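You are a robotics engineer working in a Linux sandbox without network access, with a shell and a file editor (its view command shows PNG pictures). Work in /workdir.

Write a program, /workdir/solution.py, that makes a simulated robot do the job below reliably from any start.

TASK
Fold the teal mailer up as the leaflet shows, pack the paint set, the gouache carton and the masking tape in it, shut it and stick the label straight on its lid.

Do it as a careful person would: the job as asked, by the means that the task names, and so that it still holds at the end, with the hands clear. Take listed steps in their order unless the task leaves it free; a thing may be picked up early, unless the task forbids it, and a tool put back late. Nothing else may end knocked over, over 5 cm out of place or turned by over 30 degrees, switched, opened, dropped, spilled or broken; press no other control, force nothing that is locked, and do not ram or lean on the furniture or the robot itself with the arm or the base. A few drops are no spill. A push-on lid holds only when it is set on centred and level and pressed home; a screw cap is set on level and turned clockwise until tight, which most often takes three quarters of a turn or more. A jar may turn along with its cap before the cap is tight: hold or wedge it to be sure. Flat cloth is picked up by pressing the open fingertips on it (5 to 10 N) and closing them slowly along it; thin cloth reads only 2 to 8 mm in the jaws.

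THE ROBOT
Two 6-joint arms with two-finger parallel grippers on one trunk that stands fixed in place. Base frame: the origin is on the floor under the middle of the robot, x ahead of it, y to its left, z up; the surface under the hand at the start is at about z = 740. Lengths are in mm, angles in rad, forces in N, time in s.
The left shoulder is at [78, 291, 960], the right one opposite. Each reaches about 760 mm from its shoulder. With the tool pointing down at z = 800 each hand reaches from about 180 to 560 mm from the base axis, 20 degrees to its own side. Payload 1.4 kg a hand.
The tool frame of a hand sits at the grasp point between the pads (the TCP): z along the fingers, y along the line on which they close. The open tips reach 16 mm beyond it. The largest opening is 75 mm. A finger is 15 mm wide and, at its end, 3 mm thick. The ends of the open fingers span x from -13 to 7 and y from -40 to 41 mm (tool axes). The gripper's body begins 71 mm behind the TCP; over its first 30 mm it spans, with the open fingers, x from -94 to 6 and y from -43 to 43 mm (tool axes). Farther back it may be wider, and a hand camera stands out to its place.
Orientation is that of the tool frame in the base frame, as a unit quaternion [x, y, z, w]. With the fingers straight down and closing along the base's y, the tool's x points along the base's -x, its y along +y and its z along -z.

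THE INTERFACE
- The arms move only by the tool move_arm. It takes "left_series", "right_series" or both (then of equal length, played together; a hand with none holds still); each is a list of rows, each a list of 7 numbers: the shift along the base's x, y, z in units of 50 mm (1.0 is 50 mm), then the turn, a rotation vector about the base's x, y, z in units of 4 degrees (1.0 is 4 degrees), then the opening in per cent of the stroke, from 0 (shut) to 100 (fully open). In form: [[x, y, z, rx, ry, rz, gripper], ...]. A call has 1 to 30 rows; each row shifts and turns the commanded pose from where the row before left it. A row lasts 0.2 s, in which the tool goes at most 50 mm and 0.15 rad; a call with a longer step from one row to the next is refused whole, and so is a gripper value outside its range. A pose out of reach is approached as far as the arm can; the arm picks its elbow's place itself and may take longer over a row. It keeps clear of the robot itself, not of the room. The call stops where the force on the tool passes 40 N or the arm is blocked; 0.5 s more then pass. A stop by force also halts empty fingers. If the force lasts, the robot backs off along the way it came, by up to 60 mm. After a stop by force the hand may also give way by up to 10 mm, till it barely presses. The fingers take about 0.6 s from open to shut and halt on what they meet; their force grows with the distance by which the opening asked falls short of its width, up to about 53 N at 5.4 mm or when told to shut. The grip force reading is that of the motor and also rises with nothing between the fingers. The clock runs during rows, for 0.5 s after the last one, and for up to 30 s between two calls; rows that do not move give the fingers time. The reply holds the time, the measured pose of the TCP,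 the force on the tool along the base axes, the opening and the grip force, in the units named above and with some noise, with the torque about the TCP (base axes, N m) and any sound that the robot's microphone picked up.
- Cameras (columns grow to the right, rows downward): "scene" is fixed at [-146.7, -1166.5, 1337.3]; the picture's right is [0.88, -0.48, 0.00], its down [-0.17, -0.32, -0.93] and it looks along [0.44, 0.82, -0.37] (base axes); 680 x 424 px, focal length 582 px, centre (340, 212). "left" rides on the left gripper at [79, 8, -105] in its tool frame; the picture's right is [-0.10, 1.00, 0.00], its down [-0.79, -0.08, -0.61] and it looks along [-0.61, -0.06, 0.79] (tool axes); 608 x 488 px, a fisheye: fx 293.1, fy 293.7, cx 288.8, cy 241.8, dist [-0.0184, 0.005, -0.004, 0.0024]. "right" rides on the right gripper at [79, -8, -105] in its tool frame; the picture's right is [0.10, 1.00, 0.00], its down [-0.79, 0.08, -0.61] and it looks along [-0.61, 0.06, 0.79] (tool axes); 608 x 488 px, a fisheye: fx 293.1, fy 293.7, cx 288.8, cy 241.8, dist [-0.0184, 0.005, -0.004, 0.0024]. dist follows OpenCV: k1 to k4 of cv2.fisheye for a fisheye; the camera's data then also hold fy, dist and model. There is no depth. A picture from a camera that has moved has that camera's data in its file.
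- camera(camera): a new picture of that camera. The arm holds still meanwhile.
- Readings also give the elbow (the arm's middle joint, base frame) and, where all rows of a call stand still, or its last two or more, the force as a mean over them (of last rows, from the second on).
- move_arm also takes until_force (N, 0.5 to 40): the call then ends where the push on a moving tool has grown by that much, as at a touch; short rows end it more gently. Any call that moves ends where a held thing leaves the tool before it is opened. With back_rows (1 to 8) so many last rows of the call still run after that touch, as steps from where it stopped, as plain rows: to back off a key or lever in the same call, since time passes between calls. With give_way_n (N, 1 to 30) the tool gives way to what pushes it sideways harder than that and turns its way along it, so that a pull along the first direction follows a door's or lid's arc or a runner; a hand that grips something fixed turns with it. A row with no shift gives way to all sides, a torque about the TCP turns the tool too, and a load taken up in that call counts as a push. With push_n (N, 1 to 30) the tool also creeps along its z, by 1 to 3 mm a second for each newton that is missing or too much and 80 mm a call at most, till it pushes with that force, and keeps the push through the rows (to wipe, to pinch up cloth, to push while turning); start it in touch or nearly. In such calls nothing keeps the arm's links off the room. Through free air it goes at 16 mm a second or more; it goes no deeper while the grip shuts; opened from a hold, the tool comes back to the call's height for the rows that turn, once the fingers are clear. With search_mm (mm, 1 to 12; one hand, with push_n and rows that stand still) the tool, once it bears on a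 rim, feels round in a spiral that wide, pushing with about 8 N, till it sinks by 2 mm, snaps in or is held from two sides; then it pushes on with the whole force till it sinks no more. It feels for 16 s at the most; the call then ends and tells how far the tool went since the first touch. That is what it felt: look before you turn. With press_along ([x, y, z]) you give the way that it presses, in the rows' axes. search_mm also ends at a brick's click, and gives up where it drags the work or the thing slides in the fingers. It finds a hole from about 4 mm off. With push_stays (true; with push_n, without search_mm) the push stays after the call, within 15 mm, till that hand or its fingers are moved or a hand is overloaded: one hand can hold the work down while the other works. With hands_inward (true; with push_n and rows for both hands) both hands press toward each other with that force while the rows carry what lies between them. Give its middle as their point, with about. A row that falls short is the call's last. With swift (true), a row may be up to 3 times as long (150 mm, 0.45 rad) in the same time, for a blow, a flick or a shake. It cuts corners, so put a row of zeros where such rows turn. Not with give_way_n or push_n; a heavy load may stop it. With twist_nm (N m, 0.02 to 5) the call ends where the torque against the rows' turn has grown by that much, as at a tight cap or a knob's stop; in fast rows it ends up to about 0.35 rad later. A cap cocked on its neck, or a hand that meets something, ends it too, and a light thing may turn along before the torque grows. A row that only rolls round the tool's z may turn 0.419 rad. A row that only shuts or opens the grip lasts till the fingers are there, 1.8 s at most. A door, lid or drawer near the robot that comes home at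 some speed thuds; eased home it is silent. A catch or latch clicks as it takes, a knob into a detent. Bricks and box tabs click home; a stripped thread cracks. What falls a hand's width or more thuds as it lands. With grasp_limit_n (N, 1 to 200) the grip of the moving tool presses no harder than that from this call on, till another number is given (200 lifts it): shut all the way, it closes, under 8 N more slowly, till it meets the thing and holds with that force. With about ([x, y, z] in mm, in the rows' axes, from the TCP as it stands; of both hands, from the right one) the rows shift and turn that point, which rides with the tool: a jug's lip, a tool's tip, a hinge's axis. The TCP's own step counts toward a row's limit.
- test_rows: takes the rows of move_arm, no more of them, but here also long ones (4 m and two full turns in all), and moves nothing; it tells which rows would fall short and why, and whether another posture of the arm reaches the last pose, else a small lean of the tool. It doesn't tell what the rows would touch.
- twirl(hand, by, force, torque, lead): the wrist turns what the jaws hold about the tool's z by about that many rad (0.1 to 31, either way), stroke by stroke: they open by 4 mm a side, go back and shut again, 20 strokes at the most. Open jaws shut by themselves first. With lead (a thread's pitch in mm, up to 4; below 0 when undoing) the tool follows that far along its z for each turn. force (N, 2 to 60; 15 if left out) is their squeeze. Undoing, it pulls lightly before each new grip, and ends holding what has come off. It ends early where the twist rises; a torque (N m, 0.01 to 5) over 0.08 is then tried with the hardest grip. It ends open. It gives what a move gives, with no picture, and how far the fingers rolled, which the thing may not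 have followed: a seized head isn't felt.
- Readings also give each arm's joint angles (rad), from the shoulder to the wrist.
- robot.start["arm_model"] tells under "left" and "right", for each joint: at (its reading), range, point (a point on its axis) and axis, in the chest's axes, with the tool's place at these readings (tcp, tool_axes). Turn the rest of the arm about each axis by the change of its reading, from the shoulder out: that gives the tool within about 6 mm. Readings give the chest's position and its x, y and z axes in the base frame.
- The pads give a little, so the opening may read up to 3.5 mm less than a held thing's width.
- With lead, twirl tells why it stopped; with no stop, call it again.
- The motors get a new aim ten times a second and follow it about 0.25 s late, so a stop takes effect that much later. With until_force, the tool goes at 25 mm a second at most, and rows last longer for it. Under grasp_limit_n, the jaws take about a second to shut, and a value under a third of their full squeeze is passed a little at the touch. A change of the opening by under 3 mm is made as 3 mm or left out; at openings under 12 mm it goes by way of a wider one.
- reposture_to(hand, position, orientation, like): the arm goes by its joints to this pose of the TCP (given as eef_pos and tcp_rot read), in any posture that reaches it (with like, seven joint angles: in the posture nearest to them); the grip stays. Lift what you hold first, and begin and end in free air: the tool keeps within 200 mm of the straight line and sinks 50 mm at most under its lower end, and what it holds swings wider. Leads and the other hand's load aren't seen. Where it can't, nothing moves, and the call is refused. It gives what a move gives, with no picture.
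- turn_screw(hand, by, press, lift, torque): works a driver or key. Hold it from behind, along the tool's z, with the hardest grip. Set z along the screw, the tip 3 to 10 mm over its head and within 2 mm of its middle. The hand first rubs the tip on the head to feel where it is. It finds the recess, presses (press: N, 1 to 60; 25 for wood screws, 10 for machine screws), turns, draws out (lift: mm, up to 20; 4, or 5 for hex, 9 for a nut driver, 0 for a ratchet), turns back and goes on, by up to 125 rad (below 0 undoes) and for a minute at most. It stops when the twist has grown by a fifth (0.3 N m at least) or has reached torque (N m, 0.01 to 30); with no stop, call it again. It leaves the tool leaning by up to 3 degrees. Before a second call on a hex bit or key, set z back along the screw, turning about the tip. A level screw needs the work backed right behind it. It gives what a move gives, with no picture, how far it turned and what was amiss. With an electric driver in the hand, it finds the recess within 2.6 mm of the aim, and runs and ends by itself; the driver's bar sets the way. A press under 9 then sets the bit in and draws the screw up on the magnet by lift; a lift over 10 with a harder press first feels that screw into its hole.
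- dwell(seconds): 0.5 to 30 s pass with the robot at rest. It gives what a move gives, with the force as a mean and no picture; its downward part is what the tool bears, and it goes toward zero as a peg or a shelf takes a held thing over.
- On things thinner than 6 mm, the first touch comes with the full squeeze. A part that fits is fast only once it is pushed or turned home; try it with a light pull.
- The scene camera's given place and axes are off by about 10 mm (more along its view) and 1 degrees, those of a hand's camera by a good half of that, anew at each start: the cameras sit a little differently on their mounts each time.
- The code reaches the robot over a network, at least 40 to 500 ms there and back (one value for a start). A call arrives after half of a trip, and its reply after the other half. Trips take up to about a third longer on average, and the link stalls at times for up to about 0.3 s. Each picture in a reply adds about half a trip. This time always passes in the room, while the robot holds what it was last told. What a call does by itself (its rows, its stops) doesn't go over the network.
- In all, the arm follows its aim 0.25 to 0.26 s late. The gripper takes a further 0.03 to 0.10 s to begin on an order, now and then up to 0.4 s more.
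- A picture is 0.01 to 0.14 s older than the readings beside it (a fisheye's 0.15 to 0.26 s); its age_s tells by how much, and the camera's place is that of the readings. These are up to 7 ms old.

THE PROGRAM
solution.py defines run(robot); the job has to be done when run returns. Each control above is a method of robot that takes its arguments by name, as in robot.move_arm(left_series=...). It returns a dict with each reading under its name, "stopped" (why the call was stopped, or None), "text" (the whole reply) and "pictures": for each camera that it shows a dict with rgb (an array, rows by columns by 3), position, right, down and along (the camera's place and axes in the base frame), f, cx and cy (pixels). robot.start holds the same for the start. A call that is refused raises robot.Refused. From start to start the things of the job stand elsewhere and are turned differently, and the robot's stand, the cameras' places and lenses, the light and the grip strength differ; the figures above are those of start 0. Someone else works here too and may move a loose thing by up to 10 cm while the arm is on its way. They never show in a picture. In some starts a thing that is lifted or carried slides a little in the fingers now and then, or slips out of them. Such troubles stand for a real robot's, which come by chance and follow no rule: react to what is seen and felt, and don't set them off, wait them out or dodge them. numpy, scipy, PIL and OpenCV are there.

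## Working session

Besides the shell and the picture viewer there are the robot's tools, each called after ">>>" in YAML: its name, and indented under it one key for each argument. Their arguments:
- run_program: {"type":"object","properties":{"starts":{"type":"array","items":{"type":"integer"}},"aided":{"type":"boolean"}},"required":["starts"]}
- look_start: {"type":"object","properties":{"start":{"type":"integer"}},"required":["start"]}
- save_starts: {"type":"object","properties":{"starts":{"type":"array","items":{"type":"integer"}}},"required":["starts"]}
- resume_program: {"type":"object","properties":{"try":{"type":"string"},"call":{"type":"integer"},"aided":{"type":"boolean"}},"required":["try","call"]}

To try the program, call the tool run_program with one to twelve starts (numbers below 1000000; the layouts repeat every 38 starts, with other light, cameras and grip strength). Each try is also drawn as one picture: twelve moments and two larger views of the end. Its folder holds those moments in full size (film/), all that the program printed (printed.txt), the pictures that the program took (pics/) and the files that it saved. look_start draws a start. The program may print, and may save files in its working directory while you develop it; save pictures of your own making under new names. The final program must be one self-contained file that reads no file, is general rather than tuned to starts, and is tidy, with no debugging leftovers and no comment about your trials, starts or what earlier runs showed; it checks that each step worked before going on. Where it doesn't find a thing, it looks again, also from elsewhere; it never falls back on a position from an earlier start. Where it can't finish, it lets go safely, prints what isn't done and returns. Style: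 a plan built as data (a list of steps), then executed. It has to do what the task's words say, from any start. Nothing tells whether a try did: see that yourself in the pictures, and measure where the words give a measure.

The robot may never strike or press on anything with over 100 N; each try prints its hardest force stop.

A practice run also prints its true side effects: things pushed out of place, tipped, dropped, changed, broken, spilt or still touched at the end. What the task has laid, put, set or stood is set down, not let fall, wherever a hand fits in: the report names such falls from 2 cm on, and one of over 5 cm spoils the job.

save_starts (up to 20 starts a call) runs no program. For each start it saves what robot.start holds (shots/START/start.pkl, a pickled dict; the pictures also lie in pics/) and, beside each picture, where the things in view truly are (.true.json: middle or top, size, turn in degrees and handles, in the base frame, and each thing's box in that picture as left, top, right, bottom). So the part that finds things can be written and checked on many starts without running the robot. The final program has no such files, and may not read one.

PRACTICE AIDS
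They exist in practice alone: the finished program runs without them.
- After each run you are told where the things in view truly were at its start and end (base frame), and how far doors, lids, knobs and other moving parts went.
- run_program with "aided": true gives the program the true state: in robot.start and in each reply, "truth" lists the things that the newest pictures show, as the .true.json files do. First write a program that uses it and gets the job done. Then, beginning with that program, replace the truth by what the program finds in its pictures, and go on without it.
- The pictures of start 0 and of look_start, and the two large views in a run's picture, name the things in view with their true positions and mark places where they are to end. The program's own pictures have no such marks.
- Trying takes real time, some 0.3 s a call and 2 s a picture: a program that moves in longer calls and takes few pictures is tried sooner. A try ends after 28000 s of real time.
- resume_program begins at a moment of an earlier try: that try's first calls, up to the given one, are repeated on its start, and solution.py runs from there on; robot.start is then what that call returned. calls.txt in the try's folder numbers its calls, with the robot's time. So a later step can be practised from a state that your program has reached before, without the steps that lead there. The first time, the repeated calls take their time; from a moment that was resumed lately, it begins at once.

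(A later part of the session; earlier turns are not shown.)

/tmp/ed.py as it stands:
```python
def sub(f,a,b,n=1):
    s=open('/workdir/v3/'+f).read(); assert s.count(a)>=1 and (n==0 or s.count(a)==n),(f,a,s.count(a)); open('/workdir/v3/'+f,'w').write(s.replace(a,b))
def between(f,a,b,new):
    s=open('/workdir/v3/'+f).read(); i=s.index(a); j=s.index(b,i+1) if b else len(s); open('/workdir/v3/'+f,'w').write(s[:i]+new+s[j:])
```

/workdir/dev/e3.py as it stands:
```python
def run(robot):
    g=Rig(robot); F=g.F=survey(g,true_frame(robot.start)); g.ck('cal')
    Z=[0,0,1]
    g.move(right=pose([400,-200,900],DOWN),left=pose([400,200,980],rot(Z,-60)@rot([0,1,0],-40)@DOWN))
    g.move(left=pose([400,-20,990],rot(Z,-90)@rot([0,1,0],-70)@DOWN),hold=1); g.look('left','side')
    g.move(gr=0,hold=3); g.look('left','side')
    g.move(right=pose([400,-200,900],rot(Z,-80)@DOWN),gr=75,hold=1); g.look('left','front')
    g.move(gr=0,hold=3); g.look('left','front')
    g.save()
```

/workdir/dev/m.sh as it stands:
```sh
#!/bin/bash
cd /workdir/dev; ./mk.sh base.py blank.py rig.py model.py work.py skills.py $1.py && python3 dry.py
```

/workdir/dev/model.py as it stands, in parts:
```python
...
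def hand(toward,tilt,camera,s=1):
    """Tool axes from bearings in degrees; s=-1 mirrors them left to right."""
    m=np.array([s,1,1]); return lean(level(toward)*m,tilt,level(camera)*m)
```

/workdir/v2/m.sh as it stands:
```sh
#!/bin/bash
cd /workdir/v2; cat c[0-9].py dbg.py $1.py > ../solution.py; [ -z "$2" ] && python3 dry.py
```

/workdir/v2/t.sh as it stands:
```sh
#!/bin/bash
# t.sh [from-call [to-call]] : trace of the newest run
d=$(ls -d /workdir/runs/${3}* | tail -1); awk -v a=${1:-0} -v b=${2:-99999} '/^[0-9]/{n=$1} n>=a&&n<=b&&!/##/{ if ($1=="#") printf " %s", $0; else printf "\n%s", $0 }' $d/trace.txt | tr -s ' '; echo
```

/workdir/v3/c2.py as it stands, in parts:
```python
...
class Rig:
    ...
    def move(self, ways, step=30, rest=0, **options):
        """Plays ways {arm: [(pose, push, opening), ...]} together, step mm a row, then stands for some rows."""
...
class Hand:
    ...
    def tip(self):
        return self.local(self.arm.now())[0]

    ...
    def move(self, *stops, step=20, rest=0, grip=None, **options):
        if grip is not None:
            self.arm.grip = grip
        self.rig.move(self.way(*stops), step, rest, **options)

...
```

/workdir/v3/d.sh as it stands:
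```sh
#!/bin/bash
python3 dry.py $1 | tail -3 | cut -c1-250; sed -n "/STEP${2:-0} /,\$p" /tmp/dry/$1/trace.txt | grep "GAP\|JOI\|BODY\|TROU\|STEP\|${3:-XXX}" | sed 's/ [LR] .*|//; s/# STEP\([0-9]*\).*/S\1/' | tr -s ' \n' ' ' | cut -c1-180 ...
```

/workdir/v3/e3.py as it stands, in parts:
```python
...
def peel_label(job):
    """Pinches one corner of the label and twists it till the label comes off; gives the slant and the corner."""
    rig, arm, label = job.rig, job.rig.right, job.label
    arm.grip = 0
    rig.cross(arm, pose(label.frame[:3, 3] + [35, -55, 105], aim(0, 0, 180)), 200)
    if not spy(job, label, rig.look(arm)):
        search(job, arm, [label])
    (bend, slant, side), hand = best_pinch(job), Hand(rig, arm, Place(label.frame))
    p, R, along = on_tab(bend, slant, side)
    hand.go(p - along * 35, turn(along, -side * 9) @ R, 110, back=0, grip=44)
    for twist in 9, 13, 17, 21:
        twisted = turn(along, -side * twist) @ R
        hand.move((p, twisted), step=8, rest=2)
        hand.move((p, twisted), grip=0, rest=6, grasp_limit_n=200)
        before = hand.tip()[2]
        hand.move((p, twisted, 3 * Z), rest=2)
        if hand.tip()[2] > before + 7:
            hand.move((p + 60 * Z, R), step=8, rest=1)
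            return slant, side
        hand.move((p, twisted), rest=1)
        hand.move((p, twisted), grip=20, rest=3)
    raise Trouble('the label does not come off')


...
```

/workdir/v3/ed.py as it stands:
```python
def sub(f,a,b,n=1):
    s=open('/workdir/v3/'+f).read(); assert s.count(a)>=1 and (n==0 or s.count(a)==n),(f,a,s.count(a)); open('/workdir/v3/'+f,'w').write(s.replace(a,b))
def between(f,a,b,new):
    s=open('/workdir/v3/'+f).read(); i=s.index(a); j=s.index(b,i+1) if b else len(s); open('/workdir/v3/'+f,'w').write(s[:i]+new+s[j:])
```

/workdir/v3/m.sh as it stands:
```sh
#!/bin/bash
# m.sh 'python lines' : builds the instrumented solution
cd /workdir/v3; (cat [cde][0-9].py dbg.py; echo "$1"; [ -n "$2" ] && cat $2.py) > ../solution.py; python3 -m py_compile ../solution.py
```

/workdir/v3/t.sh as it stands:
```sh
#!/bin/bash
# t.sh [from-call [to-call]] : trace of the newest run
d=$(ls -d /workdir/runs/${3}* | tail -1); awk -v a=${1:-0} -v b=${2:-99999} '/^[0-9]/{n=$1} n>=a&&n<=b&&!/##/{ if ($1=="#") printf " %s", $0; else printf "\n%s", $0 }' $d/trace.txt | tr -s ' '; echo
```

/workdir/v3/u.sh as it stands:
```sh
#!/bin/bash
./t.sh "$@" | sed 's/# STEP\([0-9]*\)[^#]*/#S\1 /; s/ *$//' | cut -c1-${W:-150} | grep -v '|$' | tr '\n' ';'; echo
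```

```bash
cd /workdir/v3 && python3 - <<'E'
import cv2,numpy as np
ims=[cv2.resize(cv2.imread(f'/workdir/runs/144_start11/pics/{n}_right.png')[40:250,260:480],None,fx=2.2,fy=2.2,interpolation=cv2.INTER_CUBIC) for n in (555,589)]
cv2.imwrite('/tmp/m.png',np.hstack(ims))
E
W=200 ./u.sh 530 556 144; sed -n '556,562p' /workdir/runs/144_start11/calls.txt | cut -c1-300
```

```text
;531 R 336,-11,95 e1,-1,-2 w44 | 313,43,-2,z75,t0;532 R 335,21,80 e-0,-1,-1 w44 | 313,43,-2,z75,t0;533 R 335,22,86 e-1,1,5 w0 | 312,43,-2,z82,t0;534 R 334,23,90 e-1,2,10 f0,0,3 w0 | 312,45,-3,z85,t8;535 R 336,21,87 e1,-0,6 w0 | 313,42,-2,z82,t1;536 R 334,19,82 e-1,-3,2 w20 | 313,42,-3,z76,t0;537 R 337,20,80 e1,-1,-0 w20 | 313,42,-3,z76,t0;538 R 334,22,87 e-1,0,7 w0 | 313,42,-3,z83,t0;539 R 334,22,92 e-2,1,11 f0,0,3 w0 | 313,43,-4,z86,t8;540 R 335,21,87 e-1,0,6 w0 | 314,42,-4,z83,t0;541 R 336,23,85 e0,2,4 w20 | 314,42,-4,z78,t0;542 R 336,21,79 e1,-0,-2 w20 | 314,42,-4,z75,t0;543 R 335,19,89 e-1,-2,8 w0 | 313,42,-4,z84,t0;544 R 333,26,95 e-2,4,15 f0,0,3 w0 | 313,51,-5,z87,t10;545 R 334,25,89 e-1,4,8 w0 | 315,49,-5,z84,t0;546 R 335,26,88 e-0,5,8 w20 | 315,49,-5,z79,t4;547 R 335,21,80 e-0,-1,-1 w20 | 316,49,-5,z76,t0;548 R 331,21,91 e-4,-0,10 w0 | 315,49,-5,z84,t0;549 R 332,21,92 e-4,-0,11 f0,0,3 w0 | 315,49,-4,z85,t2;550 R 331,21,90 e-4,-0,9 w0 | 315,49,-5,z84,t0;551 R 334,23,87 e-2,2,6 w20 | 316,49,-5,z79,t0;552 L -192,-23,201 e-2,1,-0 w0 | 316,49,-5,z79,t0;553 L -192,-22,201 e-1,1,-0 w0 | 316,49,-5,z79,t0;554 L -192,-22,201 e-1,1,-0 w0 | 316,49,-5,z79,t0;555 L -352,-100,207 e-3,-1,2 w0 | 316,49,-5,z77,t0;556 R 332,22,83 e-1,-1,-1 w20 | 316,49,-5,z77,t0;
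556 1182.6 s move_arm
557 1184.1 s move_arm
558 1185.8 s move_arm
559 1189.3 s move_arm
560 1191.4 s move_arm
561 1191.5 s camera
```

View /tmp/m.png

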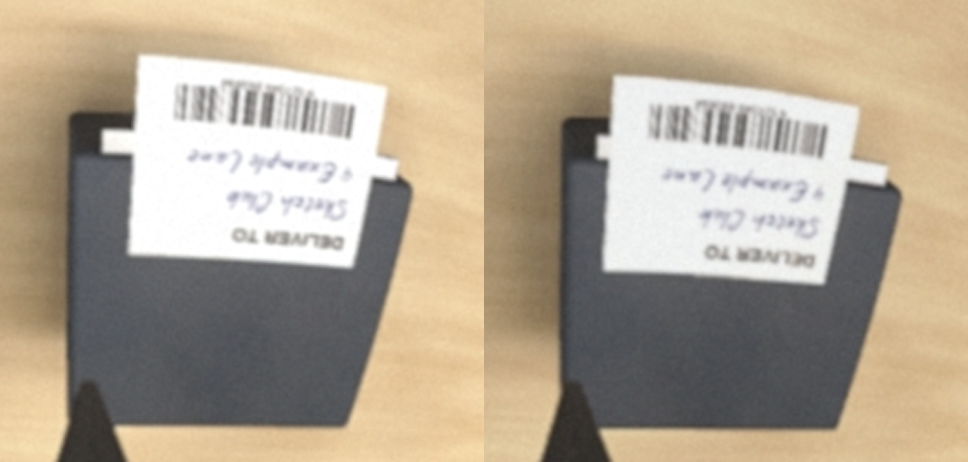

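```bash
cd /workdir/v3 && python3 - <<'E'
from ed import *
sub('e3.py','''        before = hand.tip()[2]
        hand.move((p, twisted, 3 * Z), rest=2)
        if hand.tip()[2] > before + 7:
''','''        hand.move((p + 26 * Z, twisted), step=6, rest=2)
        if hand.tip()[2] > p[2] + 19:
''')
sub('e3.py','''        hand.move((p, twisted), rest=1)
        hand.move((p, twisted), grip=20, rest=3)''','''        hand.move((p, twisted), step=8)
        hand.move((p, twisted), grip=20, rest=3)''')
E
cat e2.py
```

```text
# ---------------------------------------------------------------- handling the goods

GRIP_HEIGHT = 7.0
PACKING_GRIPS = [(tilt, 0) for tilt in (12, 20, 28)]
MOVING_GRIPS = [(tilt, roll) for tilt in (-32, -24, 0, 12, 28, 40) for roll in (0, -10, 10)]


def grip_pose(frame, grip, up=0):
    """The tool pose that takes a thing across its width; a grip is a tilt along the thing and a roll across it."""
    R = turn(X, grip[1]) @ aim(0, grip[0], 180)
    return frame @ pose(Z * (GRIP_HEIGHT + up + abs(grip[1]) / 3) - R @ TIP, R)


def best_grip(job, thing, frame, grips):
    """How good the best grip on a thing at a frame is, the frame in which it is taken, and the grip."""
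    others = Clearance(covered_by(*[apply(other.frame, other.points) for other in job.goods.values() if other is not thing]))
    fingers = np.array([(x, side * (thing.size[1] / 2 + 16), 0) for x in (-8, 22) for side in SIDES])

    def merit(frame, grip):
        poses = [grip_pose(frame, grip, up) for up in (0, 60)]
        body = apply(poses[0], area(-94, 0, -43, 43) - 72 * Z)
        room = min(others(apply(frame, fingers)).min(), job.room.clear(body).min() + 25, *[4 * off_trunk(T) - 20 for T in poses])
        return min(job.rig.left.leeway(*poses), 0.4) - (abs(grip[0]) + 2 * abs(grip[1])) / 200 + min(room, 0) / 40

    return max(((merit(F, grip), F, grip) for F in thing.alike(frame) for grip in grips), key=lambda option: option[0])


def pick(job, thing, grips):
    """Takes up one of the goods with the left hand; gives the grip."""
    rig, arm = job.rig, job.rig.left
    for _ in range(4):
        _, frame, grip = best_grip(job, thing, thing.frame, grips)
        arm.grip = OPEN
        rig.cross(arm, grip_pose(frame, grip, 60), 140)
        if not spy(job, thing, rig.look(arm)):
            search(job, arm, [thing])
        seen = min(thing.alike(thing.frame), key=lambda F: norm(difference(F, frame)[1]))
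        if agree(seen, frame, 15, 16) and arm.goal()[2, 3] < TABLE + 120:
            break
    else:
        raise Trouble(f'the {thing.name} does not stay in place')
    hand = Hand(rig, arm, Place(seen))
    p, R = hand.local(grip_pose(seen, grip))
    opening = min(thing.size[1] + 24, OPEN)
    hand.move((p + Z * 28, R, ZERO, opening), step=15, rest=1)
    hand.move((p, R), step=8, rest=1)
    hand.move((p, R), grip=0, rest=7, grasp_limit_n=thing.squeeze)
    if not -7 < arm.width - thing.size[1] < 4:
        raise Trouble(f'the jaws shut to {arm.width:.0f} mm on the {thing.name}')
    arm.holding = True
    hand.move((p + Z * 38, R))
    return grip


def put(job, thing, frame, grip, over, gap):
    """Sets the thing in the left hand down at a frame, and opens the jaws by a gap."""
    arm = job.rig.left
    hand = Hand(job.rig, arm, Place(frame))
    p, R = hand.local(grip_pose(frame, grip))
    hand.go(p + Z * over, R, back=0)
    hand.move((p + Z * 12, R), step=12, rest=1)
    hand.move((p, R, -Z), step=4, rest=1)
    arm.holding, thing.frame = False, frame
    hand.move((p, R), grip=min(arm.width + gap, OPEN), rest=5)
    hand.move((p + Z * max(over, 55), R), step=12)


def in_the_way(job):
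    """The goods that lie where the mailer is to be folded, or that cannot be gripped for packing, the nearest first."""
    goods = [thing for thing in job.goods.values() if job.work_area(apply(thing.frame, thing.points)).min() < 0
             or best_grip(job, thing, thing.frame, PACKING_GRIPS)[0] < 0.02]
    return sorted(goods, key=lambda thing: norm(thing.frame[:3, 3] - shoulder(job.rig.left)))


def set_aside(job):
    """Moves the nearest of the goods that are in the way to a free place."""
    arm, thing = job.rig.left, in_the_way(job)[0]
    grip = pick(job, thing, MOVING_GRIPS)
    others = Clearance(covered_by(job.mailer.points(), *[
        apply(other.frame, other.points) for other in job.goods.values() if other is not thing]))
    x, y, _ = thing.size / 2
    shapes = [area(-x, x, -y - more, y + more) for more in (0, 25)]

    def crowding(frame):
        body, fingers = (apply(frame, points) for points in shapes)
        r = norm(frame[:3, 3] - shoulder(arm))
        lack = [10 - job.work_area(body).min(), 25 - job.room.clear(fingers).min(), 15 - others(fingers).min(),
                70 - job.room.clear(apply(frame, [X * 60])).min(), max(job.room.edge + 25, 215) - body[:, 0].min(), r - 470, 230 - r]
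        return 10 * np.maximum(lack, 0).sum() + abs(frame[1, 3] - 380) + abs(r - 350) / 2

    frames = [on_table(x, y, heading([x, y] - shoulder(arm)[:2]) + more)
              for x in range(260, 561, 20) for y in range(200, 601, 20) for more in (-30, 0, 30)]
    frame = next(F for F in sorted(frames, key=crowding)
                 if arm.leeway(*[grip_pose(F, g) for g in (grip, PACKING_GRIPS[0])]) > 0.15)
    put(job, thing, frame, grip, 38, 16)
    arm.grip = OPEN
    if not spy(job, thing, job.rig.look(arm)):
        search(job, arm, [thing])


# ---------------------------------------------------------------- folding

FRONT_EARS, BACK_EARS = ([(name, side) for side in SIDES] for name in ('front ear', 'back ear'))
LID = ['back', 'lid', 'flap']


def is_at(job, station):
    """Looks whether the mailer lies at a station."""
    mailer = job.mailer
    arm = job.rig.left if station == 'sideways' and mailer.frame[1, 3] > 20 else job.rig.right
    job.stand_by(job.rig.arms[arm is job.rig.left])
    job.sight(arm, *LID * (station != 'sideways'))
    return agree(mailer.frame, job.stations[station], 18, 4)


def carry_blank(job):
    """Slides the blank a stretch of its way, between two fingertips that stand in opposite nooks of its outline."""
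    rig, start = job.rig, job.mailer.frame
    goods = Clearance(covered_by(*[apply(thing.frame, thing.points) for thing in job.goods.values()]))
    pair, frames = route(rig.arms, job.room, goods, start, job.stations['sideways'])
    seats, end = pair[:, 0], frames[-1]
    inward = np.outer(SIDES, unit(seats[1] - seats[0]))

    def ways(*stops):
        return {arm: [(standing(arm, apply(F, seat + out * off + Z * z)), F[:3, :3] @ d * squeeze - 2 * Z * (z == 0), 0)
                      for F, off, z, squeeze in stops] for arm, (seat, out), d in zip(rig.arms, pair, inward)}

    for arm, ((T, _, _),) in ways((start, 16, 40, 0)).items():
        arm.point, arm.grip = TIP, 0
        rig.cross(arm, T, 110)
    rig.move(ways((start, 16, 10, 0), (start, 16, 0, 0)), step=10, rest=1)
    rig.move(ways((start, 0, 0, 3.5)), step=6, rest=1)
    rig.move(ways(*[(F, 0, 0, 3.5) for F in frames]), step=15, rest=1)
    aimed = end
    for _ in range(3):
        tips, wanted = np.array([apply(arm.now(), TIP) for arm in rig.arms]), apply(end, seats)
        spin = turn(Z, wrap(heading(wanted[1] - wanted[0]) - heading(tips[1] - tips[0])))
        error = shifted(about(tips.mean(0), spin), (wanted - tips).mean(0) * [1, 1, 0])
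        if not 4 < norm(apply(error, tips) - tips, axis=1).max() < 40:
            break
        aimed = error @ aimed
        rig.move(ways((aimed, 0, 0, 3.5)), step=10, rest=1)
    rig.move(ways((end, 0, 0, 0), (end, 16, 2, 0), (end, 16, 50, 0)), step=15)
    job.mailer.frame = end


def arc(crease, out, angle, r):
    """A point r from a crease on the outer face of a panel at this angle, the face's normal and the way up the panel."""
    up = bearing(out) * cos(angle) + Z * sin(angle)
    normal = Z * cos(angle) - bearing(out) * sin(angle)
    return np.r_[crease, BOARD / 2] + up * r - normal * BOARD / 2, normal, up


def pad(R, out, opening):
    """The end of the pad of the finger that lies toward a bearing."""
    return TIP + Y * np.sign(R[:, 1] @ bearing(out)) * opening / 2


def prise(hand, crease, out, width, R, push, top):
    """Presses a pad against a flat panel's cut edge and takes it up by friction, so that a gap stays under it."""
    edge, _, n = arc(crease, out, 0, width)
    hand.work_with(pad(R, out, 45))
    hand.go(edge + n * 10 + Z * 10, R, 60, grip=45)
    hand.move((edge + n * 9, R, -4 * Z), (edge, R, -3 * n - 4 * Z), (edge, R, -push * n - 3 * Z), step=4, rest=1)
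    hand.work_with(hand.point + R.T @ (edge - hand.tip()))
    stops = [(*arc(crease, out, top * k / 5, width), turn(Y, -6 * min(k, 2)) @ R) for k in range(1, 6)]
    stayed = hand.stroke(stops, push / 5, push * 0.6, push)
    p, rolled = hand.tip(), hand.goal()[1]
    hand.move((p, rolled), (p + n * 25 + Z * 2, rolled), (p + n * 50 - Z * 15 * (width > 100), R))
    if not stayed:
        raise Trouble('the pad slid off the edge')


def front_stands(job):
    job.sight(job.rig.right, 'front', *FRONT_EARS)
    return job.mailer.angles['front'] > 74


def raise_front(job):
    """The left hand holds the base down; the right one gets under the front wall and folds it far over."""
    (hand, holder), angles, crease = job.hands(1), job.mailer.angles, (-26, -56.5)

    def axes(angle):
        return aim(90, np.interp(angle, [90, 150], [28, 45]), 180)

    holder.press((-26, 18, BOARD), aim(270, 50, 180), (0, -5, -25))
    if angles['front'] < 8:
        prise(hand, crease, 270, 54.5, aim(90, 9, 180), 10, 28)
    R = axes(0)
    hand.work_with(pad(R, 270, 20))
    hand.go(np.array([-26, -121, 12]), R, 30, back=0, grip=20)
    hand.move(([-26, -121, 2], R, -3 * Z), ([-26, -107, 2], R, 5 * Y - 2 * Z), step=4, rest=1)
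    hand.stroke([(*arc(crease, 270, angle, r), axes(angle)) for angle, r in (
        (15, 49), (30, 47), (45, 44), (65, 42), (85, 42), (105, 42), (122, 42), (136, 42), (146, 43), (155, 44), (163, 45))], 3, 18)
    hand.move(*[(arc(crease, 270, angle, 44)[0], axes(angle)) for angle in (150, 120, 95, 75)], ([-26, -100, 80], R), step=12)
    holder.withdraw(60)
    job.park(holder.arm)
    angles.update(dict.fromkeys(FRONT_EARS, -40), front=87)


def back_stands(job):
    job.sight(job.rig.right, *LID, 'front')
    return job.mailer.angles['back'] > 62


def raise_back(job):
    """The right hand holds the base down; the left one lifts flap, lid and back wall, and folds the wall far over."""
    (holder, hand), angles, crease = job.hands(1), job.mailer.angles, (0, 56.5)

    def axes(angle):
        return aim(270, np.interp(angle, [55, 120], [72, 40]), 180)

    holder.press((0, -21, BOARD), aim(90, 11, 180), (0, 2, -20))
    if angles['back'] < 24:
        R = aim(270, 35, 180)
        if spot('flap', angles, 46, 0)[0][2] < 12:
            prise(hand, (0, 95), 90, 172.5, aim(270, 14, 180), 5, 38)
        hand.work_with(pad(R, 90, 40))
        hand.go(np.array([0, 280, 10]), R, 60, grip=40)
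        hand.move(([0, 280, 5], R), ([0, 250, 5], R), step=5, rest=1)
        if hand.tip()[1] > 264:
            raise Trouble('the finger does not get under the flap')
        hand.move(*[(p, R, n) for p, n, _ in (arc(crease, 90, angle, r) for angle, r in (
            (5, 192), (15, 190), (30, 188), (45, 186), (60, 186), (75, 186), (88, 186)))], step=25, rest=5)
        hand.move(*[(arc(crease, 90, angle, r)[0], R) for angle, r in ((65, 190), (45, 195), (42, 250))], step=25)
    hand.work_with(TIP)
    hand.go(np.array([0, 290, 70]), axes(50), back=0, grip=0)
    hand.move(([0, 140, 28], axes(50)), (arc(crease, 90, 45, 46)[0], axes(50)), step=15)
    hand.stroke([(*arc(crease, 90, angle, 47), axes(angle)) for angle in (60, 75, 90, 105, 115, 125, 133, 140)], 3, 14)
    hand.wait(6)
    hand.move(*[(arc(crease, 90, angle, 44)[0], axes(angle)) for angle in (140, 120, 90, 65)],
              ([0, 150, 50], axes(55)), ([0, 260, 70], axes(55)), step=12)
    holder.withdraw(110)
    job.park(hand.arm)
    angles.update(back=77, lid=-14, flap=0)


def hold_front(job, hand, over=110):
    """Pinches the front wall with the hand that comes from -x."""
    hand.pinch((-35, -58, 32), turn(X, 3) @ aim(0, 25, 180), 36, (0.8, 4.5), over)
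    job.mailer.angles['front'] = 87


def leave_front(job, hand):
    p, R = hand.goal()
    hand.move((p, R), step=8)
    hand.move((p, R), grip=36, rest=3)
    hand.move((p + [-25, 0, 60], R), (p + [-110, 0, 70], R))
    job.stand_by(hand.arm)


def turn_to_face(job):
    """Turns the mailer by its front wall till that wall faces the robot."""
    _, hand = job.hands(1)
    job.park(job.rig.right)
    hold_front(job, hand, 260)
    hand.shove(job.stations['facing'])
    leave_front(job, hand)


def ears_in(job, side):
    ears = [('front ear', side), ('back ear', side)]
    job.sight(job.hands(side)[0].arm, *LID, 'front', *ears)
    return all(job.mailer.angles[ear] > 78 for ear in ears)


def fold_ear(job, hand, side, wall):
    angles, name, end = job.mailer.angles, wall + ' ear', 1 if wall == 'back' else -1
    first = min(angles[name, side], 50)

    def at(angle, force=0):
        p, n, _ = spot((name, 1), {**angles, (name, 1): angle}, 36, end * 84)
        if wall == 'back':
            R = lean(np.interp(angle, [30, 160], [45, 25]), np.interp(angle, [60, 140], [30, 42]))
        else:
            R = lean(25, np.interp(angle, [-50, 40, 100, 155], [5, 18, 18, 0]))
        return p - n * np.interp(angle - first, [0, 60], [14, 6]), R, n * force

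    p, R, _ = at(first - 20)
    hand.work_with(TIP)
    hand.go(p + ([40, 0, 0] if wall == 'back' else [0, -12, 0]), R, 110, back=0, grip=0)
    hand.move((p, R), *[at(angle, np.interp(angle, [0, 170], [1, 3])) for angle in np.linspace(first, 172, 8)],
              step=10, rest=12 if wall == 'back' else 2)
    p, R, _ = at(135)
    hand.move(at(172), at(135), (p + [10, 0, 45], R), step=12)
    angles[name, side] = 90


def fold_ears(job, side):
    """The far hand holds the front wall upright; the near one strokes both ears of its side in."""
    hand, holder = job.hands(side)
    hold_front(job, holder)
    holder.push(-15 * Z)
    job.sight(hand.arm, *LID)
    for wall in 'front', 'back':
        if job.mailer.angles[wall + ' ear', side] <= 78:
            fold_ear(job, hand, side, wall)
    job.stand_by(hand.arm)
    leave_front(job, holder)


def side_wall(side):
    return [(name, side) for name in ('outer', 'top', 'inner')]


def wall_rolled(job, side):
    job.sight(job.hands(side)[0].arm, *LID, ('outer', side))
    return job.mailer.angles['outer', side] > 82


def hold_back_ear(job, hand, watcher):
    """Pins the mailer with the fingertips on its base and a back ear between them.

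    A side wall rolls over only while the back wall is just short of upright. So the ear is first pulled down to its stop,
    and then gripped anew at such a height that the fingertips land a little before the ear would.
    """
    angles = job.mailer.angles

    def pulling(angle, force=0):
        p = spot(('back ear', 1), {'back': angle, ('back ear', 1): 90}, 31, 71.5)[0]
        return p * [0, 1, 1] + 90 * X, lean(0, np.interp(angle, [60, 90], [15, 32])), -force * Z

    def wall():
        job.sight(watcher.arm, *LID)
        return angles['back']

    p, R, _ = pulling(angles['back'])
    hand.work_with(TIP)
    hand.go(p + 4 * X, R, 110, back=50, grip=46)
    hand.move((p, R), grip=0, rest=7, grasp_limit_n=10)
    hand.move(pulling(angles['back'], 1), pulling((angles['back'] + 90) / 2, 5), pulling(90, 14), step=4, rest=1)
    wanted, seat, R = wall() - 5.5, np.array([90, 25, 6.0]), lean(0, 19)
    for _ in range(4):
        hand.push(-3 * Z)
        hand.push(-3 * Z, grip=14, rest=3)
        hand.move((seat, R, -4 * Z), step=4, rest=2)
        short, seat[2] = wanted - wall(), hand.tip()[2]
        aimed = height = seat[2] + 0.55 * max(short, 0)
        for _ in range(4):
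            hand.move(([*seat[:2], aimed], R), rest=1)
            if hand.tip()[2] > height - 0.8:
                break
            aimed += 0.6 * (height - hand.tip()[2])
        hand.push(ZERO, grip=0, rest=4, grasp_limit_n=200)
        if not 0.8 < hand.arm.width < 5:
            raise Trouble('the back ear is not in the jaws')
        hand.move((seat, turn(X, short) @ R, -22 * Z), step=4, rest=1)
        if abs(wall() - wanted) < 3:
            break


def hold_side(hand, p=(90, -5, 28), R=lean(0, 25), force=12):
    """Pinches a finished side wall and presses it down."""
    hand.pinch(p, R, 38, (6.5, 13), back=50)
    hand.push(-force * Z)


def scoop_up(hand, holder):
    """The far hand tips the mailer, so that the near one gets under the flat side panel and raises it."""
    def scoop(outer, top, inner, tilt, force):
        edge, n, _ = spot(('inner', 1), dict(zip(side_wall(1), (outer, top, inner))), 53, -5)
        slope = max(outer + top + inner, 99 - tilt)
        along = np.array([cos(slope), 0, sin(slope)])
        return edge - 20 * along - 3 * np.cross(along, Y), lean(tilt, 25), n * force

    (p, R), hold, tipped, low = holder.goal(), holder.arm.push, about(-93 * X, turn(Y, -5)), lean(42, 25)
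    holder.move((apply(tipped, p), tipped[:3, :3] @ R, -5 * Z), step=8, rest=2)
    hand.go(np.array([222, -5, 16]), low, 110, back=20, grip=0)
    hand.move(([222, -5, 11], low), ([196, -5, 10], low), step=5, rest=1)
    hand.rig.move({**holder.way((p, R, hold + X)), **hand.way(scoop(10, 6, 4, 42, 0.7))}, step=6, rest=2)
    hand.move(*[scoop(*stop) for stop in (
        (22, 11, 6, 44, 1.2), (38, 15, 8, 46, 1.5), (55, 18, 8, 46, 1.5), (72, 20, 8, 44, 2), (88, 22, 9, 42, 2))], step=7, rest=2)


def fork(x, z, opening, tilt, inward, down):
    """A stop with the jaws astride a side wall and the inner fingertip at x and z."""
    middle = np.array([x, -5, z]) + opening / 2 * np.array([cos(tilt), 0, -sin(tilt)])
    return middle, lean(tilt, 28), -inward * X - down * Z, opening


def draw_down(hand):
    """Squeezes a rolled wall just so hard that its tabs stand over their slots, and draws it down till they click."""
    R = lean(0, 28)
    for squeeze in 24, 32, 20:
        hand.move(([90, -5, 17], R), step=4)
        hand.move(([90, -5, 17], R), grip=0, rest=7, grasp_limit_n=squeeze)
        hand.move(([90, -5, 9], R, -24 * Z), rest=4)
        hand.move(([90, -5, 11], R), rest=2)
        if hand.rig.clicks:
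            break
        hand.move(([90, -5, 11], R), grip=16, rest=3)
    hand.let_go(34, 70)


def roll_wall(job, side):
    """One finger backs the outer wall while the other rolls the inner wall over; then they draw it down till it clicks."""
    (hand, holder), angles = job.hands(side), job.mailer.angles
    anchor, _ = job.hands(-side)
    if angles['outer', -side] > 80:
        hold_side(anchor)
        job.sight(hand.arm, *LID)
    else:
        job.sight(anchor.arm, *LID)
        hold_back_ear(job, anchor, hand)
    hand.work_with(TIP)
    if angles['outer', side] < 25:
        scoop_up(hand, holder)
        hand.move(fork(70, 80, 45, 36, 2, 1), step=5, rest=1)
    else:
        hand.go(*fork(66, 68, 75, 32, 0, 0)[:2], 130, back=50, grip=75)
        hand.move(fork(46, 80, 75, 32, 2, 0), fork(31, 82, 75, 32, 3, 0), step=5, rest=2)
    job.rig.clicks = 0
    for stop in ((58, 68, 53, 32, 2.5, 2), (52, 58, 48, 24, 3, 3), (53, 45, 43, 14, 3, 4),
                 (57, 33, 38, 6, 3, 4), (63, 22, 32, 2, 3, 4), (68, 13, 30, 0, 2, 3)):
        hand.move(fork(*stop), step=5, rest=1)
    draw_down(hand)
    job.stand_by(hand.arm)
    holder.let_go(34, 70)
    job.stand_by(holder.arm)
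    angles.update(zip(side_wall(side), (90, 82, 98)), back=89, front=89)
    angles['front ear', side] = angles['back ear', side] = 90


def latch_wall(job, side):
    hand, _ = job.hands(side)
    hand.go(np.array([89, -5, 17]), lean(0, 28), back=65, grip=38)
    draw_down(hand)


def move_tray(job):
    """Slides the tray by a side wall to where it is to be packed and shut."""
    hand, _ = job.hands(1)
    hold_side(hand, force=1)
    hand.shove(job.stations['closing'])
    hand.let_go(38, 60)


def on_flap(angles, lid, flap):
    """The pinch on the tuck flap, for the hand that comes from -x, with the lid and the flap at these angles."""
    p, n, _ = spot('flap', {**angles, 'lid': lid, 'flap': flap}, 18, -30)
    return p + n * BOARD / 2, turn(X, max(angles['back'] + lid + flap - 90, 0)) @ aim(0, 25, 180)


def hold_flap(job, hand, x):
    """Pinches the tuck flap from above, stands the lid nearly upright and draws the tray to a distance from the robot."""
    angles, station = job.mailer.angles, job.stations['closing']
    hand.pinch(*on_flap(angles, angles['lid'], angles['flap']), 60, (0.8, 4.5), 260, 50)
    angles.update(back=90, lid=-8, flap=8)
    job.mailer.frame = on_table(x, station[1, 3], yaw_of(station))
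    hand.move(on_flap(angles, -8, 8), step=8, rest=1)


def wing_in(job, side):
    job.sight(job.hands(side)[0].arm, 'lid', 'flap', ('wing', side))
    return job.mailer.angles['wing', side] > 82


def fold_wing(job, side):
    """The far hand holds the lid by its flap; the near one strokes the wing far over."""
    (hand, holder), angles = job.hands(side), job.mailer.angles

    def at(angle):
        p, n, up = spot(('wing', 1), {**angles, ('wing', 1): angle}, 35, 177.7)
        R = lean(np.interp(angle, [30, 160], [40, 28]), np.interp(angle, [20, 140], [15, 42]))
        return p - n * np.interp(angle, [0, 60, 130, 170], [10, 4, 4, 0]), n, up, R

    hold_flap(job, holder, 375)
    holder.push(-12 * spot('lid', angles, 50, 0)[2])
    job.sight(hand.arm, 'lid', 'flap')
    p, n, _, R = at(0)
    hand.work_with(TIP)
    hand.go(p - n * 12 + 40 * X, R, 150, back=0, grip=0)
    hand.move((p - n * 12, R))
    hand.stroke([at(angle) for angle in (10, 35, 60, 85, 110, 130, 150, 168)], 2, 3)
    p, _, _, R = at(85)
    hand.move(*[at(angle)[::3] for angle in (168, 150, 120, 85)], (p + [50, -10, 20], R), step=12)
    job.stand_by(hand.arm)
    holder.let_go(40, 60)
    job.stand_by(holder.arm)
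    angles.update({('wing', side): 93, 'lid': -12, 'flap': 5})


def fold_flap(job):
    """The left hand holds the tray; the right one lays the lid back and folds the flap far over."""
    (holder, hand), angles = job.hands(-1), job.mailer.angles
    job.sight(hand.arm, 'lid', 'flap')
    hold_flap(job, hand, 394)
    job.sight(holder.arm, 'lid', 'flap')
    hold = np.array([90, -28, 40]), lean(1, 31)
    hold_side(holder, *hold, force=1)
    job.mailer.frame = shifted(job.mailer.frame, 18 * X)
    job.rig.move({**holder.way((*hold, -8 * Z)), **hand.way(on_flap(angles, -20, 45))}, step=8)
    for bends in (-40, 85), (-55, 115), (-65, 135), (-70, 150):
        hand.move(on_flap(angles, *bends), step=12)
    hand.wait(10)
    if hand.arm.width < 0.8:
        raise Trouble('the flap slipped out of the jaws')
    hand.move(on_flap(angles, -55, 115), on_flap(angles, -40, 90), step=12, rest=1)
    hand.let_go(40, 70)
    job.stand_by(hand.arm)
    holder.let_go(36, 50)
    job.stand_by(holder.arm)
    angles.update(lid=-37, flap=88)
```

```bash
cd /workdir/v3 && ./d.sh 11 21 && ./m.sh 'GIVE_UP=3'
```

```text
0@0 1@0 2@13x2 3@37 4@49 5@80 6@115 7@128 8@147 9@166 10@231x0 11@231 12@263x0 13@263 14@275 15@299 16@323 17@349 18@368 19@383 20@398 21@425 22@454x0 END 464 t938  
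 S21 S22 
```

>>> run_program:
  starts: [0,1,5,8,10,13,22,25,33,7]
  aided: true

```text
start 0: the program ran to its end; ended at 1384 s after 573 calls; force stops 0; side effects: none; picture: runs/145_start0/film.png
truly, at the start (base frame, mm): teal mailer middle [474.0, -78.0, 741.0], turned -129.0 degrees; paint set middle [401.0, 197.0, 750.0], turned 83.0 degrees; teal mailer inside top [477.0, -80.0, 743.0], turned -129.0 degrees; gouache carton middle [494.0, 246.0, 751.0], turned 84.0 degrees; masking tape middle [643.0, 205.0, 749.0], turned 25.0 degrees; label middle [513.0, -452.0, 815.0], turned -80.0 degrees; teal mailer right front ear middle [338.0, -115.0, 741.0], turned to -0.0 degrees (shut 90.0, open 0.0); teal mailer right wall top middle [379.0, -196.0, 741.0], turned to 0.0 degrees (shut 90.0, open 0.0); teal mailer right inner wall middle [360.0, -220.0, 741.0], turned to 0.0 degrees (shut 90.0, open 0.0); teal mailer right outer wall middle [399.0, -172.0, 741.0], turned to -0.0 degrees (shut 90.0, open 0.0); teal mailer front wall middle [409.0, -25.0, 741.0], turned to 0.0 degrees (shut 90.0, open 0.0); teal mailer right back ear middle [467.0, -219.0, 741.0], turned to 0.0 degrees (shut 90.0, open 0.0); teal mailer back wall middle [540.0, -130.0, 741.0], turned to -0.0 degrees (shut 90.0, open 0.0); teal mailer left front ear middle [482.0, 64.0, 741.0], turned to -0.0 degrees (shut 90.0, open 0.0); teal mailer right lid wing middle [541.0, -262.0, 741.0], turned to 0.0 degrees (shut 90.0, open 0.0); teal mailer left outer wall middle [550.0, 17.0, 741.0], turned to -0.0 degrees (shut 90.0, open 0.0)
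truly, at the end (base frame, mm): label middle [403.0, -5.0, 796.0], turned -82.0 degrees; teal mailer left wall top middle [397.0, 84.0, 797.0], turned to 83.6 degrees (shut 90.0, open 0.0); teal mailer right wall top middle [421.0, -95.0, 797.0], turned to 81.6 degrees (shut 90.0, open 0.0); teal mailer left outer wall middle [396.0, 87.0, 769.0], turned to 89.5 degrees (shut 90.0, open 0.0); teal mailer left inner wall middle [397.0, 80.0, 770.0], turned to 95.6 degrees (shut 90.0, open 0.0); teal mailer left lid wing middle [398.0, 74.0, 774.0], turned to 93.9 degrees (shut 90.0, open 0.0); teal mailer right outer wall middle [421.0, -99.0, 769.0], turned to 89.6 degrees (shut 90.0, open 0.0); teal mailer right inner wall middle [420.0, -91.0, 770.0], turned to 97.5 degrees (shut 90.0, open 0.0); teal mailer right lid wing middle [420.0, -86.0, 774.0], turned to 92.5 degrees (shut 90.0, open 0.0); label feeder middle [563.0, -444.0, 777.0], turned -79.0 degrees; teal mailer front wall middle [352.0, -13.0, 769.0], turned to 89.3 degrees (shut 90.0, open 0.0); teal mailer tuck flap middle [355.0, -13.0, 768.0], turned to 88.4 degrees (shut 90.0, open 0.0); teal mailer lid middle [409.0, -6.0, 794.0], turned to 91.2 degrees (shut 90.0, open 0.0); teal mailer back wall middle [464.0, 2.0, 769.0], turned to 91.1 degrees (shut 90.0, open 0.0)
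truly, parts that move: teal mailer right front ear turns from 90 (shut) to 0 (open) degrees: -0 at the start, -75.8 to 172 on the way, 89.5 at the end; teal mailer right wall top turns from 90 (shut) to 0 (open) degrees: 0 at the start, 0 to 98.9 on the way, 81.6 at the end; teal mailer right inner wall turns from 90 (shut) to 0 (open) degrees: 0 at the start, 0 to 109.6 on the way, 97.5 at the end; teal mailer right outer wall turns from 90 (shut) to 0 (open) degrees: -0 at the start, -0 to 90.5 on the way, 89.6 at the end; teal mailer front wall turns from 90 (shut) to 0 (open) degrees: 0 at the start, -0.1 to 160.3 on the way, 89.3 at the end; teal mailer right back ear turns from 90 (shut) to 0 (open) degrees: 0 at the start, -4.7 to 155.8 on the way, 89.5 at the end; teal mailer back wall turns from 90 (shut) to 0 (open) degrees: -0 at the start, -0 to 136.9 on the way, 91.1 at the end; teal mailer left front ear turns from 90 (shut) to 0 (open) degrees: -0 at the start, -75.8 to 172 on the way, 89.5 at the end
0@0 1@41 2@54x2 3@82x5 raise the front wall: the pad slid off the edge
4@142x2 5@193 6@230 7@243 8@262 9@281 10@323x0 11@323 12@355x0 13@355 14@367 15@392 16@417 17@444 18@462 19@477 20@492 21@530 22@562x0 END 573 t1384 FEr=90 Tr=82 Ir=98 Or=90 fr=89 BEr=90 ba=91 FEl=90 Wr=92 Ol=90 Tl=84 Il=96 li=91 BEl=90 fl=88 Wl=94 @=(409,-6,741,-82,0) paint=-32,-10,-2,z13,t0 gouac=1,40,0,z14,t0 maski=40,-11,26,z12,t0 label=-2,-6,0,z56,t2

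start 1: the program ran to its end; ended at 520 s after 218 calls; force stops 0; side effects: none; picture: runs/145_start1/film.png
truly, at the start (base frame, mm): teal mailer middle [467.0, -61.0, 741.0], turned 150.0 degrees; paint set middle [565.0, 399.0, 750.0], turned 26.0 degrees; teal mailer inside top [465.0, -64.0, 743.0], turned 150.0 degrees; gouache carton middle [301.0, 252.0, 751.0], turned -70.0 degrees; masking tape middle [496.0, 263.0, 749.0], turned -9.0 degrees; label middle [580.0, -297.0, 815.0], turned -111.0 degrees; sienna watercolour pan middle [393.0, -658.0, 752.0], turned -91.0 degrees; lime watercolour pan middle [457.0, -657.0, 752.0], turned -84.0 degrees; teal mailer right inner wall middle [308.0, 29.0, 741.0], turned to 0.0 degrees (shut 90.0, open 0.0); teal mailer right front ear middle [408.0, 68.0, 741.0], turned to -0.0 degrees (shut 90.0, open 0.0); rose watercolour pan middle [393.0, -704.0, 752.0], turned -90.0 degrees; teal mailer right wall top middle [335.0, 14.0, 741.0], turned to 0.0 degrees (shut 90.0, open 0.0); teal mailer tuck flap middle [346.0, -274.0, 741.0], turned to -0.0 degrees (shut 90.0, open 0.0); teal mailer right outer wall middle [361.0, -1.0, 741.0], turned to -0.0 degrees (shut 90.0, open 0.0); grey watercolour pan middle [457.0, -705.0, 752.0], turned -93.0 degrees; small pan tray middle [425.0, -727.0, 745.0], turned -90.0 degrees
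truly, at the end (base frame, mm): teal mailer middle [396.0, -26.0, 741.0], turned -1.0 degrees; paint set middle [565.0, 399.0, 750.0], turned 26.0 degrees; teal mailer inside top [396.0, -22.0, 743.0], turned -1.0 degrees; gouache carton middle [396.0, 381.0, 751.0], turned -16.0 degrees; masking tape middle [434.0, 463.0, 749.0], turned -17.0 degrees; label middle [580.0, -297.0, 815.0], turned -111.0 degrees; teal mailer front wall middle [395.0, -110.0, 742.0], turned to 0.4 degrees (shut 90.0, open 0.0); teal mailer left front ear middle [280.0, -107.0, 742.0], turned to 0.1 degrees (shut 90.0, open 0.0); teal mailer tuck flap middle [401.0, 219.0, 742.0], turned to 0.0 degrees (shut 90.0, open 0.0); teal mailer right front ear middle [510.0, -111.0, 742.0], turned to 0.0 degrees (shut 90.0, open 0.0); teal mailer left lid wing middle [297.0, 143.0, 742.0], turned to 0.1 degrees (shut 90.0, open 0.0); teal mailer left outer wall middle [275.0, -24.0, 742.0], turned to 0.1 degrees (shut 90.0, open 0.0); teal mailer left wall top middle [244.0, -24.0, 742.0], turned to 0.0 degrees (shut 90.0, open 0.0); teal mailer lid middle [399.0, 140.0, 742.0], turned to -0.0 degrees (shut 90.0, open 0.0); teal mailer right outer wall middle [517.0, -29.0, 742.0], turned to 0.1 degrees (shut 90.0, open 0.0); teal mailer left inner wall middle [214.0, -23.0, 742.0], turned to 0.0 degrees (shut 90.0, open 0.0)
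truly, parts that move: teal mailer right inner wall turns from 90 (shut) to 0 (open) degrees: 0 at the start, 0 to 0 on the way, 0 at the end; teal mailer right front ear turns from 90 (shut) to 0 (open) degrees: -0 at the start, -0 to 1 on the way, 0 at the end; teal mailer right wall top turns from 90 (shut) to 0 (open) degrees: 0 at the start, 0 to 0.3 on the way, 0.3 at the end; teal mailer tuck flap turns from 90 (shut) to 0 (open) degrees: -0 at the start, -0 to -0 on the way, 0 at the end; teal mailer right outer wall turns from 90 (shut) to 0 (open) degrees: -0 at the start, -0 to 0.1 on the way, 0.1 at the end; teal mailer lid turns from 90 (shut) to 0 (open) degrees: -0 at the start, -0 to -0 on the way, -0 at the end; teal mailer right lid wing turns from 90 (shut) to 0 (open) degrees: 0 at the start, 0 to 0 on the way, 0 at the end; teal mailer left lid wing turns from 90 (shut) to 0 (open) degrees: 0 at the start, 0 to 0.1 on the way, 0.1 at the end
0@0 1@41 2@54x2 3@78x7 raise the front wall: the pad slid off the edge
raise the front wall: the pad slid off the edge
raise the front wall: the pad slid off the edge
4@156x3 FAILED raise the front wall
END 218 t520 @=(396,-26,741,-1,0) paint=162,428,27,z10,t0 gouac=-7,407,-15,z11,t0 maski=29,490,-16,z9,t0 label=189,-268,70,z75,t0

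start 5: the program ran to its end; ended at 273 s after 93 calls; force stops 0; side effects: none; picture: runs/145_start5/film.png
truly, at the start (base frame, mm): teal mailer middle [331.0, -57.0, 741.0], turned -113.0 degrees; paint set middle [353.0, 215.0, 750.0], turned -117.0 degrees; teal mailer inside top [334.0, -59.0, 743.0], turned -113.0 degrees; gouache carton middle [457.0, 405.0, 751.0], turned -126.0 degrees; masking tape middle [464.0, 259.0, 749.0], turned 6.0 degrees; label middle [484.0, -357.0, 815.0], turned -74.0 degrees; teal mailer front wall middle [254.0, -25.0, 741.0], turned to 0.0 degrees (shut 90.0, open 0.0); teal mailer right front ear middle [210.0, -131.0, 741.0], turned to -0.0 degrees (shut 90.0, open 0.0); teal mailer right outer wall middle [283.0, -169.0, 741.0], turned to -0.0 degrees (shut 90.0, open 0.0); teal mailer right wall top middle [271.0, -197.0, 741.0], turned to 0.0 degrees (shut 90.0, open 0.0); teal mailer back wall middle [408.0, -90.0, 741.0], turned to -0.0 degrees (shut 90.0, open 0.0); teal mailer left front ear middle [300.0, 81.0, 741.0], turned to -0.0 degrees (shut 90.0, open 0.0); teal mailer left outer wall middle [378.0, 54.0, 741.0], turned to -0.0 degrees (shut 90.0, open 0.0); teal mailer right back ear middle [362.0, -195.0, 741.0], turned to 0.0 degrees (shut 90.0, open 0.0); teal mailer right inner wall middle [259.0, -225.0, 741.0], turned to 0.0 degrees (shut 90.0, open 0.0); teal mailer left wall top middle [390.0, 82.0, 741.0], turned to 0.0 degrees (shut 90.0, open 0.0)
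truly, at the end (base frame, mm): teal mailer middle [331.0, -57.0, 741.0], turned -113.0 degrees; paint set middle [353.0, 215.0, 750.0], turned -117.0 degrees; teal mailer inside top [334.0, -59.0, 743.0], turned -113.0 degrees; gouache carton middle [457.0, 405.0, 751.0], turned -126.0 degrees; masking tape middle [464.0, 259.0, 749.0], turned 6.0 degrees; label middle [484.0, -357.0, 815.0], turned -74.0 degrees; teal mailer right inner wall middle [259.0, -225.0, 741.0], turned to 0.0 degrees (shut 90.0, open 0.0); teal mailer right wall top middle [271.0, -197.0, 741.0], turned to 0.0 degrees (shut 90.0, open 0.0); teal mailer right back ear middle [362.0, -195.0, 741.0], turned to 0.0 degrees (shut 90.0, open 0.0); teal mailer right outer wall middle [283.0, -169.0, 741.0], turned to -0.0 degrees (shut 90.0, open 0.0); teal mailer right lid wing middle [445.0, -217.0, 741.0], turned to 0.0 degrees (shut 90.0, open 0.0); teal mailer right front ear middle [210.0, -131.0, 741.0], turned to -0.0 degrees (shut 90.0, open 0.0); label feeder middle [532.0, -343.0, 777.0], turned -74.0 degrees; teal mailer left front ear middle [300.0, 81.0, 741.0], turned to -0.0 degrees (shut 90.0, open 0.0); teal mailer left inner wall middle [402.0, 110.0, 741.0], turned to 0.0 degrees (shut 90.0, open 0.0); teal mailer back wall middle [408.0, -90.0, 741.0], turned to -0.0 degrees (shut 90.0, open 0.0)
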